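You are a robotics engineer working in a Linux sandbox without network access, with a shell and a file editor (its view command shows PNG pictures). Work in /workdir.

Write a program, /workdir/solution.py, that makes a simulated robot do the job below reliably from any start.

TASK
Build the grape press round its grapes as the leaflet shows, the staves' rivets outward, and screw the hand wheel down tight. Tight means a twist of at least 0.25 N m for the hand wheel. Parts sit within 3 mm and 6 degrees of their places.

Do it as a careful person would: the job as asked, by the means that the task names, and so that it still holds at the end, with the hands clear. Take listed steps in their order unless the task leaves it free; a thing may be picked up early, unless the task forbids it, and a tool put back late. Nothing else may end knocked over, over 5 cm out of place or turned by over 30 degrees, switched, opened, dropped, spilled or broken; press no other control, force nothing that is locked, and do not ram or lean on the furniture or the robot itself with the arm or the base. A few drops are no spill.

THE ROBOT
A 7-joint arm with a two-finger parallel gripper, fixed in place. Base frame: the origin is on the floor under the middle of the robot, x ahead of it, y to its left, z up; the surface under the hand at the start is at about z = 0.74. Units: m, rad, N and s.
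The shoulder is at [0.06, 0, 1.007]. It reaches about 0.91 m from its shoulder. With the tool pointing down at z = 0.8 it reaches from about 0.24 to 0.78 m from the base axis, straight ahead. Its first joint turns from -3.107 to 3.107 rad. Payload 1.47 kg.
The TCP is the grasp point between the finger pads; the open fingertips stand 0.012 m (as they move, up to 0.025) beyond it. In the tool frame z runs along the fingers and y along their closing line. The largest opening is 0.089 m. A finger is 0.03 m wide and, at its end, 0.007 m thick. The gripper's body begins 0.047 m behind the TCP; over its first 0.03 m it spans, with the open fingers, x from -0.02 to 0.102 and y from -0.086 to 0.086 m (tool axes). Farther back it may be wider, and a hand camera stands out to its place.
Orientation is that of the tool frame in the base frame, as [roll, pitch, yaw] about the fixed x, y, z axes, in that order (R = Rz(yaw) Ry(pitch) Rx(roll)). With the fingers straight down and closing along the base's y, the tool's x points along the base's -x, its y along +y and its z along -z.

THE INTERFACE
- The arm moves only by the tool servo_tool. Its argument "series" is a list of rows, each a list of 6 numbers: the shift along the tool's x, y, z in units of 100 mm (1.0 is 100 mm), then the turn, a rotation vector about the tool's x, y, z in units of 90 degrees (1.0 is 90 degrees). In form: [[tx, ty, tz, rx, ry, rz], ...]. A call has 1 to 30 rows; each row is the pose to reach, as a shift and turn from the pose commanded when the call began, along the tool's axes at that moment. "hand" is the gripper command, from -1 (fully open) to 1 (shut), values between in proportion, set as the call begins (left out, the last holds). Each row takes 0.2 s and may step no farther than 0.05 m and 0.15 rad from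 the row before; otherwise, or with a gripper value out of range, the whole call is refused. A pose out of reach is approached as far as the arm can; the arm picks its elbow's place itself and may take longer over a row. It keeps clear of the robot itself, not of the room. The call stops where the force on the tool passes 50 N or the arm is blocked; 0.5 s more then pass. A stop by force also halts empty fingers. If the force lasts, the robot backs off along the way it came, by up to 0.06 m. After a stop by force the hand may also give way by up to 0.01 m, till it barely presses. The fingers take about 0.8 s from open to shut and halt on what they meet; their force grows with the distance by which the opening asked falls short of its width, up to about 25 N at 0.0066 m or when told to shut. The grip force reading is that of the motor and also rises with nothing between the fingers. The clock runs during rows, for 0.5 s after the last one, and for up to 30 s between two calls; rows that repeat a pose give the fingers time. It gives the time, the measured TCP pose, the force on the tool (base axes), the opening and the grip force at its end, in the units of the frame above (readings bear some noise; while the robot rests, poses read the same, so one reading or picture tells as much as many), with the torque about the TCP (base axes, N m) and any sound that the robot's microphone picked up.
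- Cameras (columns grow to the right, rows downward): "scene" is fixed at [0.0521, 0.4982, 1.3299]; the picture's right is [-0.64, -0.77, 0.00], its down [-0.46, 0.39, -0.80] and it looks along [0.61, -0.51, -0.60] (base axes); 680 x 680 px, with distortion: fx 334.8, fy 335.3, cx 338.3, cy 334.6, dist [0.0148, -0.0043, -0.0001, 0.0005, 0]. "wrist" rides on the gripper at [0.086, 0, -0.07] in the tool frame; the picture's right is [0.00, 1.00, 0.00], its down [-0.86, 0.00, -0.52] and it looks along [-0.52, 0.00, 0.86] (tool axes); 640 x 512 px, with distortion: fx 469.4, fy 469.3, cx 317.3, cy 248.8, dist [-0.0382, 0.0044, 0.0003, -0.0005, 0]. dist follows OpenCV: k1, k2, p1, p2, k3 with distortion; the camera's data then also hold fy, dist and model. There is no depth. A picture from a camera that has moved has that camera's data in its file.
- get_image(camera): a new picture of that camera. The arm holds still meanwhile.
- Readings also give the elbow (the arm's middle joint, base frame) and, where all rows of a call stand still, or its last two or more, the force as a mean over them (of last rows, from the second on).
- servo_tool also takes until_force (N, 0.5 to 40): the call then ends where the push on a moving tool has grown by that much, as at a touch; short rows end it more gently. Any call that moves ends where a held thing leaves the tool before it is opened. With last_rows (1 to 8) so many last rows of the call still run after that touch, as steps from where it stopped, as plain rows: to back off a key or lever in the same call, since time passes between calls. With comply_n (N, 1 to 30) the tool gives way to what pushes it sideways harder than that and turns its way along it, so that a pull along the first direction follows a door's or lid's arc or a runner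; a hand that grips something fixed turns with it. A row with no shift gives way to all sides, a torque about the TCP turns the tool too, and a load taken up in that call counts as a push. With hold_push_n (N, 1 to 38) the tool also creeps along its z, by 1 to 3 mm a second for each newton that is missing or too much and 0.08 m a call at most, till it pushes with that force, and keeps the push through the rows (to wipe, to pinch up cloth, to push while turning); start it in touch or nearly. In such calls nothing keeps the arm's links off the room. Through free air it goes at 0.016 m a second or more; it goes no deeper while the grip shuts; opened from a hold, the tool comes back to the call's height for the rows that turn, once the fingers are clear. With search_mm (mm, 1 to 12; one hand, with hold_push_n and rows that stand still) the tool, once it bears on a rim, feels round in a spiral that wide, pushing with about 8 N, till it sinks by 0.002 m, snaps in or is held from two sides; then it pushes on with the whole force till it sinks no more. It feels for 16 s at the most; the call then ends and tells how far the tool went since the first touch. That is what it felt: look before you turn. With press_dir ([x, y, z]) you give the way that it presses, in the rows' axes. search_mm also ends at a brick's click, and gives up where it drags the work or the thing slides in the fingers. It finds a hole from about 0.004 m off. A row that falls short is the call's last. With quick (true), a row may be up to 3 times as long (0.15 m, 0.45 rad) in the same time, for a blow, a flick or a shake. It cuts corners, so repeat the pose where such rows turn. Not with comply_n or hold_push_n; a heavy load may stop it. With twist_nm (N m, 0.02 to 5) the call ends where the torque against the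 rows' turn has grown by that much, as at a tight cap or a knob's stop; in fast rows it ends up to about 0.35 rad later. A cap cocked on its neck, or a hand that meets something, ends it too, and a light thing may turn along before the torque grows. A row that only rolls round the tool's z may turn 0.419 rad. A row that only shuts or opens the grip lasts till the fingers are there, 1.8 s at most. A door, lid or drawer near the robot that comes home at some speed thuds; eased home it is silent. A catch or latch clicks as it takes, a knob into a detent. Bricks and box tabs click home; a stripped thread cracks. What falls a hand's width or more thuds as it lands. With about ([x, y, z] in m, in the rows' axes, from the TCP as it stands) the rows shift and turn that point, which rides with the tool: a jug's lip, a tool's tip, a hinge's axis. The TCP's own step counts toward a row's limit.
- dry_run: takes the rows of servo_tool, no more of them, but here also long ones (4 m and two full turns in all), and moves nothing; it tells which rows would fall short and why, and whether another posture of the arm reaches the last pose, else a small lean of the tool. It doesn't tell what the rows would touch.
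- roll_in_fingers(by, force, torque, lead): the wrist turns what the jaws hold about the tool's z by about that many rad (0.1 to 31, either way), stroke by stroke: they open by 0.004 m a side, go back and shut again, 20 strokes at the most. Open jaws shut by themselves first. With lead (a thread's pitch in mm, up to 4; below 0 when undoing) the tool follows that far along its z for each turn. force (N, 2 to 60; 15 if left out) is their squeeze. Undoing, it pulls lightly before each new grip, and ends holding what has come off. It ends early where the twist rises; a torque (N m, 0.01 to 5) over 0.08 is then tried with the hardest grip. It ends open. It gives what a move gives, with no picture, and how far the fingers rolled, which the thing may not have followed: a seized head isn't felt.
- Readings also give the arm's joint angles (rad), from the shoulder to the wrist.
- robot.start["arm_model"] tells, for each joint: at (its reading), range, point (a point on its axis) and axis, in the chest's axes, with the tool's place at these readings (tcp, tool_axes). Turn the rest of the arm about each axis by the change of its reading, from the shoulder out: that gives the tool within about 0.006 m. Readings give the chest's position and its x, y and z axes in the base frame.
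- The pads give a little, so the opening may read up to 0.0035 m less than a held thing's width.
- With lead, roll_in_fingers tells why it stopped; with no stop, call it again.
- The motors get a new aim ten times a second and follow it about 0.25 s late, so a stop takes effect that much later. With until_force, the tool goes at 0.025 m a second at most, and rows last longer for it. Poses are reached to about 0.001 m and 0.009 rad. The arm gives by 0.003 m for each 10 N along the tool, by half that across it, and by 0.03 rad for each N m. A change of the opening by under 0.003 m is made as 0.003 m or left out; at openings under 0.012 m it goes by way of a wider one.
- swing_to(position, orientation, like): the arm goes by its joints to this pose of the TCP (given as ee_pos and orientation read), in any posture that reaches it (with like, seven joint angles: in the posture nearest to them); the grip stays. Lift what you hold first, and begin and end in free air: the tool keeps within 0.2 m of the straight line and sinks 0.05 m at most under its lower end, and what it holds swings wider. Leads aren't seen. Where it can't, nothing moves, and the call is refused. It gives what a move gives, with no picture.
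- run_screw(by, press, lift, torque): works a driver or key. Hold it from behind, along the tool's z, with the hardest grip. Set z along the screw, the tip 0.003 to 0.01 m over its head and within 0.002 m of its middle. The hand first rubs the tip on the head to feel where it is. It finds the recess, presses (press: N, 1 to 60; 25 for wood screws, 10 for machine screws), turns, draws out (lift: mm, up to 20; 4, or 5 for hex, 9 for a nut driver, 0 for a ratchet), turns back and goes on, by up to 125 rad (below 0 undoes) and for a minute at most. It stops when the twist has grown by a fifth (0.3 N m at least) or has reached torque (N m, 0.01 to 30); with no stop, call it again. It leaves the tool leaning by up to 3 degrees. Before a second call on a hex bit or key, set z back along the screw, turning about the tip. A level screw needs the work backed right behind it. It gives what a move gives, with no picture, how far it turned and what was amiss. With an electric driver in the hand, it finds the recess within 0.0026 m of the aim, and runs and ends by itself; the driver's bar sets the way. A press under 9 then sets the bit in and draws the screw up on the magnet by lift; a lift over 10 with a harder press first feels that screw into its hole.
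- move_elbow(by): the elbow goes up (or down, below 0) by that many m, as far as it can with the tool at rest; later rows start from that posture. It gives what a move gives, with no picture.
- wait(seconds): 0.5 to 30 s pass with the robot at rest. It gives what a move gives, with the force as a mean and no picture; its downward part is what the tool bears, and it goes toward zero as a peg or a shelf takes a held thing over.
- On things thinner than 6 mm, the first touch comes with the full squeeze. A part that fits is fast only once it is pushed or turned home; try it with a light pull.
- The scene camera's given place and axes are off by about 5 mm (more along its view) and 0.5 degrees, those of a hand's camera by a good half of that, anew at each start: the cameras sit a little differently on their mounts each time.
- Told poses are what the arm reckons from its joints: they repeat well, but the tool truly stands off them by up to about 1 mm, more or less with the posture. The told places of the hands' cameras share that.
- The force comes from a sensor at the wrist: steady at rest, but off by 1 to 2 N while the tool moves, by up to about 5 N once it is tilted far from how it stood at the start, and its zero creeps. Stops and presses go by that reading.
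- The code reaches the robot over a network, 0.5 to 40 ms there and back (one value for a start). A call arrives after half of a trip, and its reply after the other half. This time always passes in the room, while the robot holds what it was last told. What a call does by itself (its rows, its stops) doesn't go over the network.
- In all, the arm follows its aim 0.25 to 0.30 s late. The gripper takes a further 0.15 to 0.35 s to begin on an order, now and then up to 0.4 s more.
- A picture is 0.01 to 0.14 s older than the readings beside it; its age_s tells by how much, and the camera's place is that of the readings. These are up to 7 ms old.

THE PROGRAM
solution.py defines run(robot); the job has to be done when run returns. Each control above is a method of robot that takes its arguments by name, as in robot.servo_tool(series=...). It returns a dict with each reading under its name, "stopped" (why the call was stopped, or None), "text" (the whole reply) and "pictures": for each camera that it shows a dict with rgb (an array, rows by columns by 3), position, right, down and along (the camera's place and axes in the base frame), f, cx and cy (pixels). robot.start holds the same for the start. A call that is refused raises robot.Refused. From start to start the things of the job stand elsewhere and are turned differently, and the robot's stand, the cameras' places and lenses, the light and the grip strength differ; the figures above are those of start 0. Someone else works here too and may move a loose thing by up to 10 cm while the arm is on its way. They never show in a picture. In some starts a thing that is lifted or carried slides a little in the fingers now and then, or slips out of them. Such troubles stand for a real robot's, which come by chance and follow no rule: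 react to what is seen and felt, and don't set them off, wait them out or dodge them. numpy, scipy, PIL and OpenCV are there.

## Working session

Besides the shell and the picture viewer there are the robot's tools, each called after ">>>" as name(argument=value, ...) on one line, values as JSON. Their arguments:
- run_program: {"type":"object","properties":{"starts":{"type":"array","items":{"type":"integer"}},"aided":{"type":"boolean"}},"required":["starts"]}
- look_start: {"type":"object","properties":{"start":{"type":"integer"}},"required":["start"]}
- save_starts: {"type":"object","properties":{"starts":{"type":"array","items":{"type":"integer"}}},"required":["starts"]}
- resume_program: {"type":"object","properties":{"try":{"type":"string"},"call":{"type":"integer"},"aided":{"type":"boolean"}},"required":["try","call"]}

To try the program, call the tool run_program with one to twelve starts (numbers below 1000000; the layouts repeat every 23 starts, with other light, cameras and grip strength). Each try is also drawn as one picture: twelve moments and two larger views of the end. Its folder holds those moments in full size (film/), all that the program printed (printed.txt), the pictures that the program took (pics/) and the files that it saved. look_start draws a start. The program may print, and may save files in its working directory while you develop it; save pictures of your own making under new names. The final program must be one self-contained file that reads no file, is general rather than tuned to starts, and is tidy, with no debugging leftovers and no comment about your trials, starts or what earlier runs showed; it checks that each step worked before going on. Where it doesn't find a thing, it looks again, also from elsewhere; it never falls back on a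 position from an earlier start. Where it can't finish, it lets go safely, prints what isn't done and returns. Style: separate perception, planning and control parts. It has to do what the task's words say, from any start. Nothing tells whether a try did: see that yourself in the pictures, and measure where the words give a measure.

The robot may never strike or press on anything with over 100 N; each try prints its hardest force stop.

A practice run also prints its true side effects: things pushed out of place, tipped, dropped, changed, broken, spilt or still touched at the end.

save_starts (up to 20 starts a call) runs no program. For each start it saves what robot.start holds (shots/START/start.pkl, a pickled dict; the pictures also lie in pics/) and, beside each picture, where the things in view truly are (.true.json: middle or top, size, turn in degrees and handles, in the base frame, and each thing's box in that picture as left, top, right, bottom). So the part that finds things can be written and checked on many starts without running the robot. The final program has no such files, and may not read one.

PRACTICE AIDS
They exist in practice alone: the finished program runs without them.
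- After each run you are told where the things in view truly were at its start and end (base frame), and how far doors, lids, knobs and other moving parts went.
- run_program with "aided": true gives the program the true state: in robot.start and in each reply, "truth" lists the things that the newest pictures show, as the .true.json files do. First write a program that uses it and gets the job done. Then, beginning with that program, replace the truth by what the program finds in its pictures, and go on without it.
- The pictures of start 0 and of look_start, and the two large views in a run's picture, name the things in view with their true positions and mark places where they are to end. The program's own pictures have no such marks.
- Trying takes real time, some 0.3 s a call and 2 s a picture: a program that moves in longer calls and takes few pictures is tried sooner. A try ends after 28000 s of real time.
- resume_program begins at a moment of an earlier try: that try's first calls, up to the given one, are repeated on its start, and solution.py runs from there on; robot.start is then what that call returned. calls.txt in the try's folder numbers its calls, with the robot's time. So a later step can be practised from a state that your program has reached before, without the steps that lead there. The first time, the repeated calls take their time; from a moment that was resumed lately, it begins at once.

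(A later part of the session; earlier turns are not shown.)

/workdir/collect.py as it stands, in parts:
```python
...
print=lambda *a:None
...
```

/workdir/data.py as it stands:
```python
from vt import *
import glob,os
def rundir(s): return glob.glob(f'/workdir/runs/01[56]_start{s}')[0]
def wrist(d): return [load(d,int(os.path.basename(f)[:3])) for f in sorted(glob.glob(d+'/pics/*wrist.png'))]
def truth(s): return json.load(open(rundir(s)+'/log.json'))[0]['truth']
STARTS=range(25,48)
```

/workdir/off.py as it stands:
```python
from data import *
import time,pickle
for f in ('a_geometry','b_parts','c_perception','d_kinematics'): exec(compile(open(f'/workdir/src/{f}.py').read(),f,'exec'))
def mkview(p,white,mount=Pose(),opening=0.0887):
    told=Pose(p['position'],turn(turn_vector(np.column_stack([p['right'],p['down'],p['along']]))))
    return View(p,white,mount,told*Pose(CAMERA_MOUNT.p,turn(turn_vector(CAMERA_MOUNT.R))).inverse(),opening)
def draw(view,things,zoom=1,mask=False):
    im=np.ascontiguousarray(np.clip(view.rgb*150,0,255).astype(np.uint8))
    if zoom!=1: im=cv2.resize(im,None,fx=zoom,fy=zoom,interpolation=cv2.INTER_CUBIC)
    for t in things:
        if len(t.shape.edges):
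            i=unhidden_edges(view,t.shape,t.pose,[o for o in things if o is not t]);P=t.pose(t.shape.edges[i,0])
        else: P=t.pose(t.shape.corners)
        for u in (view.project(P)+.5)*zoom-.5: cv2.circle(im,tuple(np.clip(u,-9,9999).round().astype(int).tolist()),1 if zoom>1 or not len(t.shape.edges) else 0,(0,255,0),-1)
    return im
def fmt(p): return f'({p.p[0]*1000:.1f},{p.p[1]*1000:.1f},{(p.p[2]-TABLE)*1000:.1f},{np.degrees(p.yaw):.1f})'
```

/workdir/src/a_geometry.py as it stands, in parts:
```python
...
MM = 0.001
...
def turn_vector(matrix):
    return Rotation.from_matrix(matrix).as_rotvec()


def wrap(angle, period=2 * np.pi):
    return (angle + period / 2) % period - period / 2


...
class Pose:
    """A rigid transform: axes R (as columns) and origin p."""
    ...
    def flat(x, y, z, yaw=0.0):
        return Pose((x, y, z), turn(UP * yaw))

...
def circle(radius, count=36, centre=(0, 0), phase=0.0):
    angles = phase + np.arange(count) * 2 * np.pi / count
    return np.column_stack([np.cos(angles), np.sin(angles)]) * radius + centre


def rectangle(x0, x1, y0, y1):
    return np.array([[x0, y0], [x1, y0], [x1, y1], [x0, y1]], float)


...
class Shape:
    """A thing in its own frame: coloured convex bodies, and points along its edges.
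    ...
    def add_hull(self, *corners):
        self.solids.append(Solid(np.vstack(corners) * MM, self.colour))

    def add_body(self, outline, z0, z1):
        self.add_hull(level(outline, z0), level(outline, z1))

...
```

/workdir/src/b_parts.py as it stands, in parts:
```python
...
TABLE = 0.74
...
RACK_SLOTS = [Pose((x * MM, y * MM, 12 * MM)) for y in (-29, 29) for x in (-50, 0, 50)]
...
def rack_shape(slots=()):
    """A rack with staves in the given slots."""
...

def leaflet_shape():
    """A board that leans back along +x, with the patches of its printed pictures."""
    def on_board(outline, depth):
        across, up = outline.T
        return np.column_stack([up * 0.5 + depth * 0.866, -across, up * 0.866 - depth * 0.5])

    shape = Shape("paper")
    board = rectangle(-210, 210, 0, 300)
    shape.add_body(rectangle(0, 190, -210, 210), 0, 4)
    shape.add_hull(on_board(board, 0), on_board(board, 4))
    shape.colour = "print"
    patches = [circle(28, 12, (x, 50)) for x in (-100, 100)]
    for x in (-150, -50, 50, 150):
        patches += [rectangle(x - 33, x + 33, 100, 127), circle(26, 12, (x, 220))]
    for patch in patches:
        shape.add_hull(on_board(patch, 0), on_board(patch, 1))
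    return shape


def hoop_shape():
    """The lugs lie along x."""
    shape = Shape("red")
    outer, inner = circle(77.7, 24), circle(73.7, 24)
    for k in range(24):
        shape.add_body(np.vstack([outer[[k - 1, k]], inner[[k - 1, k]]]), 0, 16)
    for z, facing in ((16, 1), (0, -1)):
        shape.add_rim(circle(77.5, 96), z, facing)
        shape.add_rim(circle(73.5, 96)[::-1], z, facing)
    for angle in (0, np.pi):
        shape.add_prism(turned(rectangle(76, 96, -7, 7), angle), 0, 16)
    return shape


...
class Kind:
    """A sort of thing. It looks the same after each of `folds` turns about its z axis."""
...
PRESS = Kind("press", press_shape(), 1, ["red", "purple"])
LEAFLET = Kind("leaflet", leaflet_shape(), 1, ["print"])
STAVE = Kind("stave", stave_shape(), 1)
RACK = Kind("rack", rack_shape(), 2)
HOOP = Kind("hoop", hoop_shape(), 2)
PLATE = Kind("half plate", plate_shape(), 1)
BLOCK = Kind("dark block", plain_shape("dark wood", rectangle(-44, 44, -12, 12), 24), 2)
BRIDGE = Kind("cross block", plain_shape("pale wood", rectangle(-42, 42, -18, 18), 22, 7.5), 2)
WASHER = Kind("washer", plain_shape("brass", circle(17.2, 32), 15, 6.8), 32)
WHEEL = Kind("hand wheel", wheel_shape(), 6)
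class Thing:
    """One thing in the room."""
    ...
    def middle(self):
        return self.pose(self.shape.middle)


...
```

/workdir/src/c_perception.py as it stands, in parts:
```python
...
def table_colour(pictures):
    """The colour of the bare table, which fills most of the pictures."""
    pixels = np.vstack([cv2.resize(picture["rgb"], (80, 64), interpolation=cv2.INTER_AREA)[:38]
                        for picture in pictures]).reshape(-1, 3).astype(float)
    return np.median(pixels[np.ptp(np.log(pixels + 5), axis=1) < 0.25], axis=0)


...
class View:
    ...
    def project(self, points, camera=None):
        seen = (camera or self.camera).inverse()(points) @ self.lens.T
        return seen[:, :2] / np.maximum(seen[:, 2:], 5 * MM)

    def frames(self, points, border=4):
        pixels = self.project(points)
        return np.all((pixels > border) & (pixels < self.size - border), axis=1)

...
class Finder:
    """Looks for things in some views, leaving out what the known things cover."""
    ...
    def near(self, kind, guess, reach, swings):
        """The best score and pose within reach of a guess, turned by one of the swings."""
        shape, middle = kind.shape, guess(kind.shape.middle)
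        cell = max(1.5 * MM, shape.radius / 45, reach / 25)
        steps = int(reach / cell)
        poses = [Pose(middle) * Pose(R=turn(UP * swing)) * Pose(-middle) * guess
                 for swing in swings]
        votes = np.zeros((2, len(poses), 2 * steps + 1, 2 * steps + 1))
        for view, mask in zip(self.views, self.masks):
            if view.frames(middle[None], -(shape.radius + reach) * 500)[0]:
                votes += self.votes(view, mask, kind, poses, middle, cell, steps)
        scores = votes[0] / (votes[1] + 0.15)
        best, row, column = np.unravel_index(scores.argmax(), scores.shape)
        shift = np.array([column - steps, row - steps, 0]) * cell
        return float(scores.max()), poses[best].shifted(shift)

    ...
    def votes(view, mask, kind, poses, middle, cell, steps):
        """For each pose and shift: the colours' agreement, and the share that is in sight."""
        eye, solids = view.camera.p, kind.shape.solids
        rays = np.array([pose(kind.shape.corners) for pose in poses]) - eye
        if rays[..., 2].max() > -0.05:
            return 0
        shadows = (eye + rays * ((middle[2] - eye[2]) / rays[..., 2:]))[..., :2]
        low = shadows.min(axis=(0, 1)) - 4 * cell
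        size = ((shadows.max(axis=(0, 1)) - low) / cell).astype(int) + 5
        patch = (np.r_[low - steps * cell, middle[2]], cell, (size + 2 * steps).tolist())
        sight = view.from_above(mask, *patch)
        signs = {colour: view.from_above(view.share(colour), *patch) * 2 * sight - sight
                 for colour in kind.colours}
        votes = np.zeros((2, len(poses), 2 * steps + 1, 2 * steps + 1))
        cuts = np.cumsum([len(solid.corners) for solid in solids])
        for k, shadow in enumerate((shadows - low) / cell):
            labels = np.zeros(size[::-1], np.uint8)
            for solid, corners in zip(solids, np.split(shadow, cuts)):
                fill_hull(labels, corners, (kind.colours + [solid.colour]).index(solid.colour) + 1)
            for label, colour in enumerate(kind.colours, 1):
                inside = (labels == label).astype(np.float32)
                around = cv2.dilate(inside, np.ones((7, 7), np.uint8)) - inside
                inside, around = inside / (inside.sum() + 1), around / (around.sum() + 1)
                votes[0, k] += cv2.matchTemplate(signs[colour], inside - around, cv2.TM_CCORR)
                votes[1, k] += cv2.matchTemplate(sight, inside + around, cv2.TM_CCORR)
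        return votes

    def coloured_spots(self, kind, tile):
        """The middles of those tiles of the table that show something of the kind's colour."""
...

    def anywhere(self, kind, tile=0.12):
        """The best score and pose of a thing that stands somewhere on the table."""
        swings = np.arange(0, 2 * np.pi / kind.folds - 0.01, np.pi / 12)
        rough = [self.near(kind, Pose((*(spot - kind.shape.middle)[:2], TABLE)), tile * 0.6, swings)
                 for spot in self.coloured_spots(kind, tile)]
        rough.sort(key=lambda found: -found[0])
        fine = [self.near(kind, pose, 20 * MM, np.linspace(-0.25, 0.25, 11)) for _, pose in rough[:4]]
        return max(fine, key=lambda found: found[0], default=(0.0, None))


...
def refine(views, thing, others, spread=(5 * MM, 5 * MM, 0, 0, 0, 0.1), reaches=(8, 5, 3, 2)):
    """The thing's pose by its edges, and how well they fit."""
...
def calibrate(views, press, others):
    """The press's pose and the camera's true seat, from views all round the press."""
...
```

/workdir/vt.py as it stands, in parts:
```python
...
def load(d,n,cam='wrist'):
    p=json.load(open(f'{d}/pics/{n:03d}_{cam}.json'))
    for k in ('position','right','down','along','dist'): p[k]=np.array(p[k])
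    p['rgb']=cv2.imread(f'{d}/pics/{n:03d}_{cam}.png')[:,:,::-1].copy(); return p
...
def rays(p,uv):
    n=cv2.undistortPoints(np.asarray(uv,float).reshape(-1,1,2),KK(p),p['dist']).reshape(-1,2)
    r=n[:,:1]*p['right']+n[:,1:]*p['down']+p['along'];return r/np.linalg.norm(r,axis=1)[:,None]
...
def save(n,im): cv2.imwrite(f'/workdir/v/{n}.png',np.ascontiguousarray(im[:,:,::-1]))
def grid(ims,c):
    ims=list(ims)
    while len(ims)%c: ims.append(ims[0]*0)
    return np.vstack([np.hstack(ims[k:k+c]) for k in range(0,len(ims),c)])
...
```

View /workdir/v/a.png

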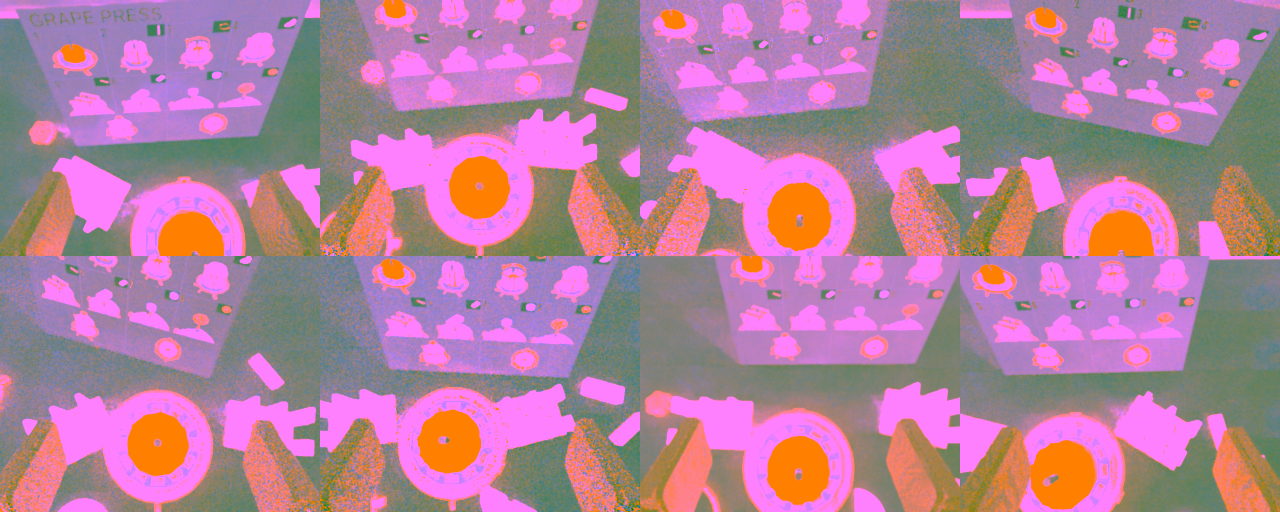

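```bash
cd /workdir; python3 - <<'E'
s=open('src/b_parts.py').read()
i=s.index('def leaflet_shape');j=s.index('def hoop_shape')
s=s[:i]+'''def on_board(outline, depth):
    """Points of the leaflet's board, which leans back along +x."""
    across, up = outline.T
    return np.column_stack([up * 0.5 + depth * 0.866, -across, up * 0.866 - depth * 0.5])


def leaflet_shape():
    shape, board = Shape(), rectangle(-210, 210, 0, 300)
    shape.add_body(rectangle(0, 190, -210, 210), 0, 4)
    shape.add_hull(on_board(board, 0), on_board(board, 4), on_board(board[2:], 4) * (1, 1, 0))
    return shape


def prints_shape():
    """The two lower rows of the leaflet's pictures."""
    shape = Shape("print")
    patches = [circle(28, 12, (x, 50)) for x in (-100, 100)]
    patches += [rectangle(x - 33, x + 33, 100, 127) for x in (-150, -50, 50, 150)]
    for patch in patches:
        shape.add_hull(on_board(patch, 0), on_board(patch, 1))
    return shape


'''+s[j:]
s=s.replace('''LEAFLET = Kind("leaflet", leaflet_shape(), 1, ["print"])
''','''LEAFLET = Kind("leaflet", leaflet_shape(), 1)
PRINTS = Kind("leaflet's pictures", prints_shape(), 1)
''').replace('''RACK = Kind("rack", rack_shape(), 2)
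''','''RACK = Kind("rack", rack_shape(), 2)
FULL_RACK = Kind("full rack", rack_shape(RACK_SLOTS), 1, ["dark wood", "oak"])
''')
open('src/b_parts.py','w').write(s)
s=open('src/c_perception.py').read()
s=s.replace('''        votes = np.zeros((2, len(poses), 2 * steps + 1, 2 * steps + 1))
        for view, mask in zip(self.views, self.masks):
            if view.frames(middle[None], -(shape.radius + reach) * 500)[0]:
                votes += self.votes(view, mask, kind, poses, middle, cell, steps)
        scores = votes[0] / (votes[1] + 0.15)
''','''        agreement, sight = np.stack([self.votes(view, mask, kind, poses, middle, cell, steps)
                                     for view, mask in zip(self.views, self.masks)], axis=1)
        scores = agreement.sum(axis=0) / (sight.sum(axis=0) + 0.05)
        scores *= np.clip(sight.max(axis=0) / 0.7, 0, 1)
''')
s=s.replace('''        if rays[..., 2].max() > -0.05:
            return 0
''','''        votes = np.zeros((2, len(poses), 2 * steps + 1, 2 * steps + 1), np.float32)
        if rays[..., 2].max() > -0.03 or not view.frames(middle[None], -60)[0]:
            return votes
''').replace('''        votes = np.zeros((2, len(poses), 2 * steps + 1, 2 * steps + 1))
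        cuts''','''        cuts''').replace('''cv2.TM_CCORR)
        return votes
''','''cv2.TM_CCORR)
        return votes / (2 * len(kind.colours))
''')
i=s.index('    def anywhere');j=s.index('# =====',i)
s=s[:i]+'''    def anywhere(self, kind, yaws=None, tile=0.12):
        """Scores and poses, best first, of such things as stand somewhere on the table."""
        if yaws is None:
            yaws = np.arange(0, 2 * np.pi / kind.folds - 0.01, np.pi / 12)
        rough = [self.near(kind, Pose((*(spot - kind.shape.middle)[:2], TABLE)), tile * 0.6, yaws)
                 for spot in self.coloured_spots(kind, tile)]
        return distinct(kind, [self.near(kind, pose, 20 * MM, np.linspace(-0.2, 0.2, 9))
                               for _, pose in distinct(kind, rough)[:4]])


def distinct(kind, finds):
    """The finds, best first, without the poorer ones at the same place."""
    kept = []
    for score, pose in sorted(finds, key=lambda find: -find[0]):
        if all(np.linalg.norm(pose(kind.shape.middle) - other(kind.shape.middle))
               > kind.shape.radius / 2 for _, other in kept):
            kept.append((score, pose))
    return kept


'''+s[j:]
open('src/c_perception.py','w').write(s)
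E
cat > t_survey.py <<'E'
from off import *
import sys
cv2.setNumThreads(1)
for s in map(int,sys.argv[1:]):
    t0=time.time()
    P=wrist(rundir(s))[1:];white=table_colour(P[:9]);V=[mkview(p,white) for p in P]
    F=Finder(V[:9],[]).anywhere(PRESS);press=Thing(PRESS,F[0][1]);y0=press.pose.yaw
    press.pose,mount,fit=calibrate(V[9:15],press,[])
    out=f'{s} press {F[0][0]:.2f}/{F[1][0] if len(F)>1 else 0:.2f} yaw{np.degrees(y0):.0f}>{np.degrees(press.pose.yaw):.0f} f{fit:.2f} |'
    V=[mkview(p,white,mount) for p in P];known=[press];T=truth(s);err=[]
    for kind,n in ((PRINTS,1),(FULL_RACK,2),(HOOP,1),(PLATE,2),(BRIDGE,1),(BLOCK,2),(WHEEL,1),(WASHER,1)):
        F=Finder(V[:9],known).anywhere(kind,np.arange(-1,1.01,.1) if kind is PRINTS else None)
        out+=f' {kind.name[:4]} '+','.join(f'{f[0]*100:.0f}' for f in F[:n])+f'/{F[n][0]*100 if len(F)>n else 0:.0f}'
        for sc,pose in F[:n]:
            th=Thing(LEAFLET if kind is PRINTS else kind,pose)
            if kind is not PRINTS: th.pose,fit=refine(V[:9],th,known)
            known.append(th)
    for t in T:
        c=np.array(t['centre'])[:2]
        if 'stave' in t['name']: cand=[k.pose*sl for k in known if k.kind is FULL_RACK for sl in RACK_SLOTS];per=360
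        else:
            kd={'press hoop':HOOP,'half plate':PLATE,'dark block':BLOCK}[t['name']];cand=[k.pose*Pose(kd.shape.middle) for k in known if k.kind is kd];per=360/kd.folds
        b=min(cand,key=lambda p:np.linalg.norm(p.p[:2]-c));err.append((np.linalg.norm(b.p[:2]-c)*1000,abs(wrap(np.degrees(b.yaw)-t['yaw'],per))))
    err=np.array(err);print(out,'| err stave',err[:12].max(0).round(1),'other',err[12:].max(0).round(1),f'{time.time()-t0:.0f}s',flush=True)
    pickle.dump((white,mount.p,mount.R,[(k.kind.name,k.pose.p,k.pose.R) for k in known]),open(f'v/world{s}.pkl','wb'))
E
export OMP_NUM_THREADS=1 OPENBLAS_NUM_THREADS=1; (python3 t_survey.py $(seq 25 36) > v/o1.txt 2>&1 &  python3 t_survey.py $(seq 37 47) > v/o2.txt 2>&1; wait); cat v/o1.txt v/o2.txt
```

```text
25 press 0.77/0.09 yaw-3>0 f0.93 | leaf 58/41 full 65,63/26 hoop 77/21 half 91,89/63 cros 88/46 dark 88,85/0 hand 77/0 wash 84/0 | err stave [  2.1 179.9] other [0.8 0.4] 28s
26 press 0.80/0.05 yaw0>-0 f0.95 | leaf 58/38 full 71,64/26 hoop 82/22 half 91,90/61 cros 89/57 dark 87,84/0 hand 77/0 wash 78/0 | err stave [  1.6 179.5] other [1.2 0.4] 30s
27 press 0.80/0.10 yaw-120>-120 f0.91 | leaf 48/32 full 66,64/25 hoop 81/19 half 88,87/59 cros 89/0 dark 86,83/30 hand 78/0 wash 69/0 | err stave [1.8 0.8] other [2.2 0.9] 24s
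28 press 0.79/0.11 yaw120>120 f0.95 | leaf 59/41 full 65,65/25 hoop 80/22 half 91,90/62 cros 90/44 dark 88,86/33 hand 77/28 wash 74/0 | err stave [  1.6 179.9] other [1.6 0.1] 31s
29 press 0.77/0.06 yaw117>120 f0.94 | leaf 54/39 full 65,65/22 hoop 81/24 half 89,85/60 cros 87/33 dark 84,81/39 hand 79/0 wash 72/0 | err stave [  3.1 179.7] other [3.1 0.8] 27s
30 press 0.81/0.10 yaw0>-0 f0.93 | leaf 60/34 full 62,59/21 hoop 83/22 half 91,89/56 cros 84/36 dark 88,86/35 hand 77/0 wash 78/0 | err stave [  2.4 179.9] other [1.1 0.6] 30s
31 press 0.79/0.08 yaw-3>-0 f0.91 | leaf 60/35 full 71,66/19 hoop 83/24 half 89,87/57 cros 84/55 dark 87,86/35 hand 78/0 wash 72/0 | err stave [  1.1 179.8] other [1.  0.3] 27s
32 press 0.78/0.07 yaw-120>-119 f0.92 | leaf 61/43 full 60,58/25 hoop 75/20 half 89,87/61 cros 86/56 dark 85,79/27 hand 75/29 wash 74/0 | err stave [  3.4 180. ] other [2.6 1. ] 32s
33 press 0.80/0.07 yaw0>-0 f0.93 | leaf 62/35 full 63,59/22 hoop 80/22 half 90,89/60 cros 90/39 dark 88,86/35 hand 80/0 wash 67/0 | err stave [  0.8 179.5] other [0.5 0.5] 26s
34 press 0.80/0.09 yaw-161>-150 f0.94 | leaf 59/34 full 69,61/23 hoop 83/21 half 91,90/60 cros 90/45 dark 87,86/29 hand 78/44 wash 84/0 | err stave [  1.6 180. ] other [2.  0.6] 26s
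35 press 0.77/0.09 yaw0>-0 f0.92 | leaf 65/36 full 63,46/23 hoop 80/21 half 88,86/60 cros 87/48 dark 87,84/28 hand 76/0 wash 72/0 | err stave [  3.4 179.7] other [3.1 0.4] 30s
36 press 0.81/0.10 yaw0>-0 f0.93 | leaf 57/29 full 72,67/35 hoop 82/26 half 90,88/54 cros 80/50 dark 87,86/37 hand 77/0 wash 68/0 | err stave [  1.3 179.8] other [2.  0.5] 28s
37 press 0.82/0.09 yaw0>0 f0.95 | leaf 56/34 full 69,66/29 hoop 82/18 half 92,90/58 cros 91/62 dark 87,85/29 hand 80/0 wash 77/0 | err stave [  1.3 179.8] other [1.3 0.5] 30s
38 press 0.77/0.07 yaw-120>-120 f0.95 | leaf 47/30 full 64,57/20 hoop 81/17 half 85,84/42 cros 61/42 dark 86,84/46 hand 79/0 wash 79/0 | err stave [1.9 0.4] other [3.  0.7] 28s
39 press 0.80/0.07 yaw-117>-120 f0.95 | leaf 58/29 full 68,63/25 hoop 83/20 half 90,90/59 cros 90/56 dark 88,88/0 hand 77/0 wash 66/0 | err stave [  2.1 179.6] other [2.2 0.4] 27s
40 press 0.78/0.08 yaw123>120 f0.93 | leaf 58/31 full 67,61/23 hoop 84/15 half 91,90/58 cros 87/45 dark 87,86/0 hand 79/42 wash 60/0 | err stave [  1.4 179.5] other [2.1 0.4] 29s
41 press 0.77/0.05 yaw-120>-120 f0.95 | leaf 58/39 full 71,59/23 hoop 83/22 half 91,90/61 cros 90/51 dark 88,87/44 hand 77/0 wash 80/0 | err stave [  0.9 179.6] other [0.6 0.5] 27s
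42 press 0.80/0.08 yaw0>1 f0.93 | leaf 60/34 full 58,55/16 hoop 73/20 half 87,85/59 cros 80/38 dark 85,81/34 hand 75/0 wash 64/0 | err stave [  5.9 179.7] other [2.8 1. ] 30s
43 press 0.81/0.11 yaw-120>-120 f0.93 | leaf 60/39 full 60,56/24 hoop 79/20 half 90,89/60 cros 88/46 dark 88,85/31 hand 78/0 wash 80/0 | err stave [  2.2 179.6] other [1.9 0.7] 29s
44 press 0.81/0.08 yaw120>120 f0.90 | leaf 61/35 full 63,61/26 hoop 81/24 half 91,89/62 cros 89/46 dark 87,84/38 hand 79/29 wash 79/0 | err stave [  1.4 179.5] other [2.5 1.2] 31s
45 press 0.77/0.07 yaw0>0 f0.91 | leaf 54/34 full 67,62/25 hoop 81/20 half 90,89/61 cros 86/41 dark 87,86/32 hand 80/0 wash 86/0 | err stave [  1.6 179.8] other [2.1 0.8] 28s
46 press 0.78/0.12 yaw0>0 f0.92 | leaf 61/40 full 66,64/24 hoop 80/20 half 92,91/60 cros 89/53 dark 87,86/32 hand 80/0 wash 66/0 | err stave [  1.1 179.7] other [0.8 0.5] 27s
47 press 0.80/0.06 yaw120>120 f0.93 | leaf 58/35 full 69,67/25 hoop 77/20 half 90,87/60 cros 88/52 dark 88,86/35 hand 74/0 wash 78/0 | err stave [2.  0.6] other [1.5 0.5] 29s
```

```bash
cd /workdir; cat >> off.py <<'E'
KINDS={k.name:k for k in list(globals().values()) if isinstance(k,Kind)}
def world(s):
    white,mp,mR,K=pickle.load(open(f'/workdir/v/world{s}.pkl','rb'))
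    return white,Pose(mp,mR),[Thing(KINDS[n],Pose(p,R)) for n,p,R in K]
E
cat > t2.py <<'E'
from off import *
import sys
cv2.setNumThreads(1)
for s in map(int,sys.argv[1:]):
    white,mount,known=world(s);P=wrist(rundir(s))[1:];press=known[0];T=truth(s)
    st=np.array([t['centre'][:2]+[t['yaw']] for t in T if 'stave' in t['name']])
    V=[mkview(p,white) for p in P];out=f'{s}'
    for name,sel in (('6',V[9:15]),('all',V)):
        pose,m,fit=calibrate(sel,press,known[1:]);W=[mkview(p,white,m) for p in P]
        out+=f' |{name} {pose.p[0]*1e3:.1f},{pose.p[1]*1e3:.1f} m{(m.p*1e3).round(1)}{(turn_vector(m.R)*1e3).round(0)}'
        for r in known[2:4]:
            g=st[np.linalg.norm(st[:,:2]-r.pose.p[:2],axis=1)<0.08].mean(0);oth=[k for k in known if k is not r]
            v=min(W[15:],key=lambda v:np.linalg.norm(v.project(r.middle[None])-(320,256)))
            res=[refine([v],Thing(FULL_RACK,Pose.flat(*r.pose.p,np.radians(g[2])+f)),oth) for f in (0,np.pi)]
            out+=f' e{((res[0][0].p[:2]-g[:2])*1e3).round(1)}'
            if name=='all':
                res2=[refine(W[:15],Thing(FULL_RACK,Pose.flat(*r.pose.p,np.radians(g[2])+f)),oth) for f in (0,np.pi)]
                out+=f' {res[0][1]:.2f}/{res[1][1]:.2f} {res2[0][1]:.2f}/{res2[1][1]:.2f}'
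    print(out,flush=True)
E
export OMP_NUM_THREADS=1 OPENBLAS_NUM_THREADS=1; (python3 t2.py $(seq 25 36) > v/o1.txt 2>&1 &  python3 t2.py $(seq 37 47) > v/o2.txt 2>&1; wait); cat v/o1.txt v/o2.txt | sed 's/  */ /g;s/\[ /[/g'
```

```text
25 |6 549.6,52.0 m[0.6 -1.2 6.5][2. 4. 3.] e[-1.1 1.4] e[-0.2 2.1] |all 549.6,51.9 m[1.9 -2.7 6.8][-2. 1. 4.] e[-0.7 1.4] 0.58/0.53 0.59/0.56 e[-0.2 1.6] 0.76/0.70 0.66/0.63
26 |6 499.9,-50.9 m[-1.1 -0.9 0. ][0. -4. 3.] e[-0.2 -1.3] e[-0.5 -1.1] |all 499.9,-50.9 m[-0.9 -0.9 -0. ][0. -4. 2.] e[-0.3 -1.3] 0.76/0.71 0.65/0.62 e[-0.5 -1.2] 0.69/0.60 0.66/0.63
27 |6 499.8,200.5 m[0.1 -0.4 4.9][-1. 0. 4.] e[0.1 -0. ] e[-0.5 0.8] |all 499.7,200.5 m[-0.1 -1.4 5. ][-4. 1. -1.] e[0.1 0.2] 0.64/0.58 0.62/0.59 e[-0.4 0.7] 0.64/0.56 0.64/0.58
28 |6 600.2,51.0 m[-2.3 1.6 -3.8][-5. -2. -1.] e[-0. 0.5] e[0.6 0.8] |all 600.2,51.1 m[-3.3 2.1 -3.8][-3. 0. -2.] e[-0.3 0.5] 0.73/0.61 0.69/0.66 e[0.6 1. ] 0.74/0.65 0.69/0.65
29 |6 449.5,148.5 m[0.8 0.3 -1.3][-2. 5. -8.] e[-0.7 -1.1] e[-0.4 -0.8] |all 449.6,148.7 m[2. -0. -1.2][-3. 1. -2.] e[-0.5 -1.1] 0.66/0.60 0.60/0.59 e[-0.4 -1. ] 0.61/0.53 0.61/0.57
30 |6 549.9,-0.9 m[0. 2.6 -0.4][-4. 0. 3.] e[0.1 -0.5] e[0.3 -1.4] |all 550.0,-0.9 m[0.4 1.9 -0.4][-6. -1. -1.] e[0.1 -0.7] 0.65/0.58 0.63/0.57 e[0.4 -1.4] 0.61/0.53 0.62/0.59
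31 |6 549.6,100.0 m[1.2 0.5 2.7][0. -1. 3.] e[-0.3 -0.2] e[-0.4 -0.1] |all 549.6,100.1 m[1.1 -0.4 2.8][-3. -1. -0.] e[-0.2 0. ] 0.61/0.55 0.62/0.60 e[-0.3 -0.2] 0.64/0.54 0.62/0.57
32 |6 600.1,-0.3 m[-1.5 1.3 -1.1][4. 1. -0.] e[-0. -0.4] e[0.1 -0.3] |all 600.0,-0.4 m[-0.9 1.7 -1.2][4. -1. 9.] e[-0.1 -0.3] 0.64/0.57 0.61/0.56 e[0. -0.4] 0.58/0.51 0.58/0.53
33 |6 550.0,100.5 m[-1.2 0.1 3.7][3. 0. 4.] e[0.3 -0. ] e[-0.4 0.7] |all 550.0,100.6 m[-0.7 -0.4 3.9][1. -1. 3.] e[0.4 0. ] 0.75/0.65 0.68/0.66 e[-0.4 0.5] 0.69/0.63 0.65/0.61
34 |6 600.4,100.5 m[-1.6 -2.9 0.8][1. 5. -1.] e[0.4 0.4] e[0.1 0.1] |all 600.5,100.4 m[-1. -3.6 0.8][-1. 4. 2.] e[0.5 0.3] 0.71/0.65 0.64/0.62 e[0.3 0.2] 0.70/0.63 0.65/0.62
35 |6 551.6,-0.2 m[-0.1 0.8 5. ][-2. 0. 4.] e[1.3 -0.5] e[1.1 -0.9] |all 551.7,-0.2 m[-0.5 -0.9 5.1][-7. 2. -4.] e[1.5 -0.8] 0.60/0.52 0.54/0.49 e[1.3 -0.6] 0.54/0.37 0.50/0.46
36 |6 550.2,51.3 m[0.1 -1.2 0.2][-2. -4. 1.] e[0.1 0.9] e[0.3 0.3] |all 550.3,51.2 m[-0.7 -1.7 0.2][-4. -2. -3.] e[0.2 1. ] 0.71/0.66 0.69/0.64 e[0.2 0.5] 0.74/0.66 0.67/0.65
37 |6 549.3,50.5 m[0. -2.4 -1.5][-1. -4. -2.] e[-0.5 0.3] e[-1.5 0.2] |all 549.2,50.5 m[-0.2 -2.7 -1.5][-2. -4. -1.] e[-0.5 0.4] 0.69/0.62 0.66/0.62 e[-1.5 0.2] 0.69/0.62 0.69/0.64
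38 |6 500.0,0.7 m[-2.5 0.1 0.5][-4. 2. 8.] e[-0.1 0.3] e[-0.9 -0.2] |all 500.0,0.6 m[-3. -0.2 0.5][-5. 3. 1.] e[-0.1 0.4] 0.62/0.53 0.62/0.58 e[-0.8 -0.2] 0.76/0.70 0.69/0.65
39 |6 600.3,-51.3 m[-1.4 0.1 2.2][-4. 8. -6.] e[-0.2 -1.1] e[-0.2 -1.6] |all 600.2,-51.3 m[-0.8 -0.4 2.3][-5. 6. -2.] e[-0.2 -1.2] 0.74/0.66 0.68/0.65 e[-0.1 -1.6] 0.64/0.58 0.66/0.62
40 |6 599.1,0.3 m[2.3 2.2 0.5][5. 1. 2.] e[-0.4 -0.1] e[-1. -0.4] |all 599.1,0.4 m[1.3 2.8 0.5][6. 4. -1.] e[-0.4 0.2] 0.70/0.64 0.66/0.62 e[-1.2 -0.4] 0.63/0.53 0.63/0.58
41 |6 500.1,-49.6 m[-1.1 0.6 1. ][4. -2. -3.] e[0. -0.2] e[0.2 0.5] |all 500.1,-49.6 m[-0.8 0.5 1. ][4. -3. -5.] e[0.1 -0.2] 0.64/0.59 0.64/0.60 e[0.1 0.4] 0.75/0.65 0.65/0.63
42 |6 549.6,-0.1 m[-1.2 -0. 0.5][0. 5. -4.] e[-0.7 -0. ] e[-0.7 -0.6] |all 549.3,-0.1 m[-1. 0.6 0.6][2. 4. 7.] e[-0.7 0.1] 0.63/0.43 0.62/0.58 e[-0.9 -0.7] 0.69/0.62 0.65/0.63
43 |6 601.0,50.2 m[3. 2.3 3.5][-2. -1. 5.] e[0.9 0.4] e[1.4 0.4] |all 601.0,50.3 m[2.6 1.3 3.6][-5. 0. 1.] e[1.1 0.3] 0.73/0.67 0.65/0.59 e[1.4 0.5] 0.68/0.62 0.62/0.57
44 |6 599.6,-0.7 m[0.2 1.1 -0.5][3. -2. -1.] e[0. -0.3] e[-0.3 -1.1] |all 599.6,-0.7 m[1.3 0.3 -0.4][1. -5. 2.] e[-0. -0.5] 0.69/0.65 0.65/0.62 e[-0.1 -1.1] 0.70/0.62 0.66/0.62
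45 |6 549.9,-1.2 m[-0.9 0.2 3.6][1. 1. 1.] e[-0. -1.6] e[-0.7 -1.1] |all 549.8,-1.2 m[-0.6 -0.6 3.8][-1. 1. 5.] e[0.1 -1.6] 0.66/0.59 0.63/0.59 e[-0.6 -1.2] 0.70/0.64 0.62/0.58
46 |6 549.9,50.5 m[0.2 -0.9 -4.1][-3. -1. -2.] e[-0.1 0.7] e[-0.2 0.4] |all 549.9,50.6 m[0.4 -1.7 -4. ][-5. -2. -2.] e[-0.1 0.6] 0.64/0.56 0.62/0.55 e[-0.2 0.5] 0.70/0.64 0.61/0.58
47 |6 600.4,0.5 m[0.1 -0.8 3.1][4. -0. -5.] e[0.8 0.7] e[0.1 0.4] |all 600.3,0.4 m[0.7 -0.6 3.1][4. -2. 1.] e[0.7 0.7] 0.68/0.63 0.63/0.60 e[0.1 0.3] 0.63/0.55 0.64/0.61
```

```bash
cd /workdir; python3 - <<'E'
from off import *
ims=[]
for s,i in ((46,15),(35,16),(46,10)):
    white,mount,known=world(s);P=wrist(rundir(s))[1:];T=truth(s)
    st=np.array([t['centre'][:2]+[t['yaw']] for t in T if 'stave' in t['name']])
    pose,m,fit=calibrate([mkview(p,white) for p in P],known[0],known[1:]);v=mkview(P[i],white,m)
    r=min(known[2:4],key=lambda r:np.linalg.norm(v.project(r.middle[None])-(320,200)))
    g=st[np.linalg.norm(st[:,:2]-r.pose.p[:2],axis=1)<0.08].mean(0)
    r.pose=Pose.flat(*r.pose.p,np.radians(g[2]));r.pose,f=refine([v],r,[known[0]])
    c=(v.project(r.middle[None])[0]*2.2).astype(int);c=np.clip(c,300,[640*2.2-301,512*2.2-301]).astype(int)
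    ims+=[draw(v,t,2.2)[c[1]-300:c[1]+300,c[0]-300:c[0]+300] for t in ([],[r])]
save('a',grid([gam(ims[k]) for k in (0,2,4,1,3,5)],3))
E
```

```text
(no output)
```

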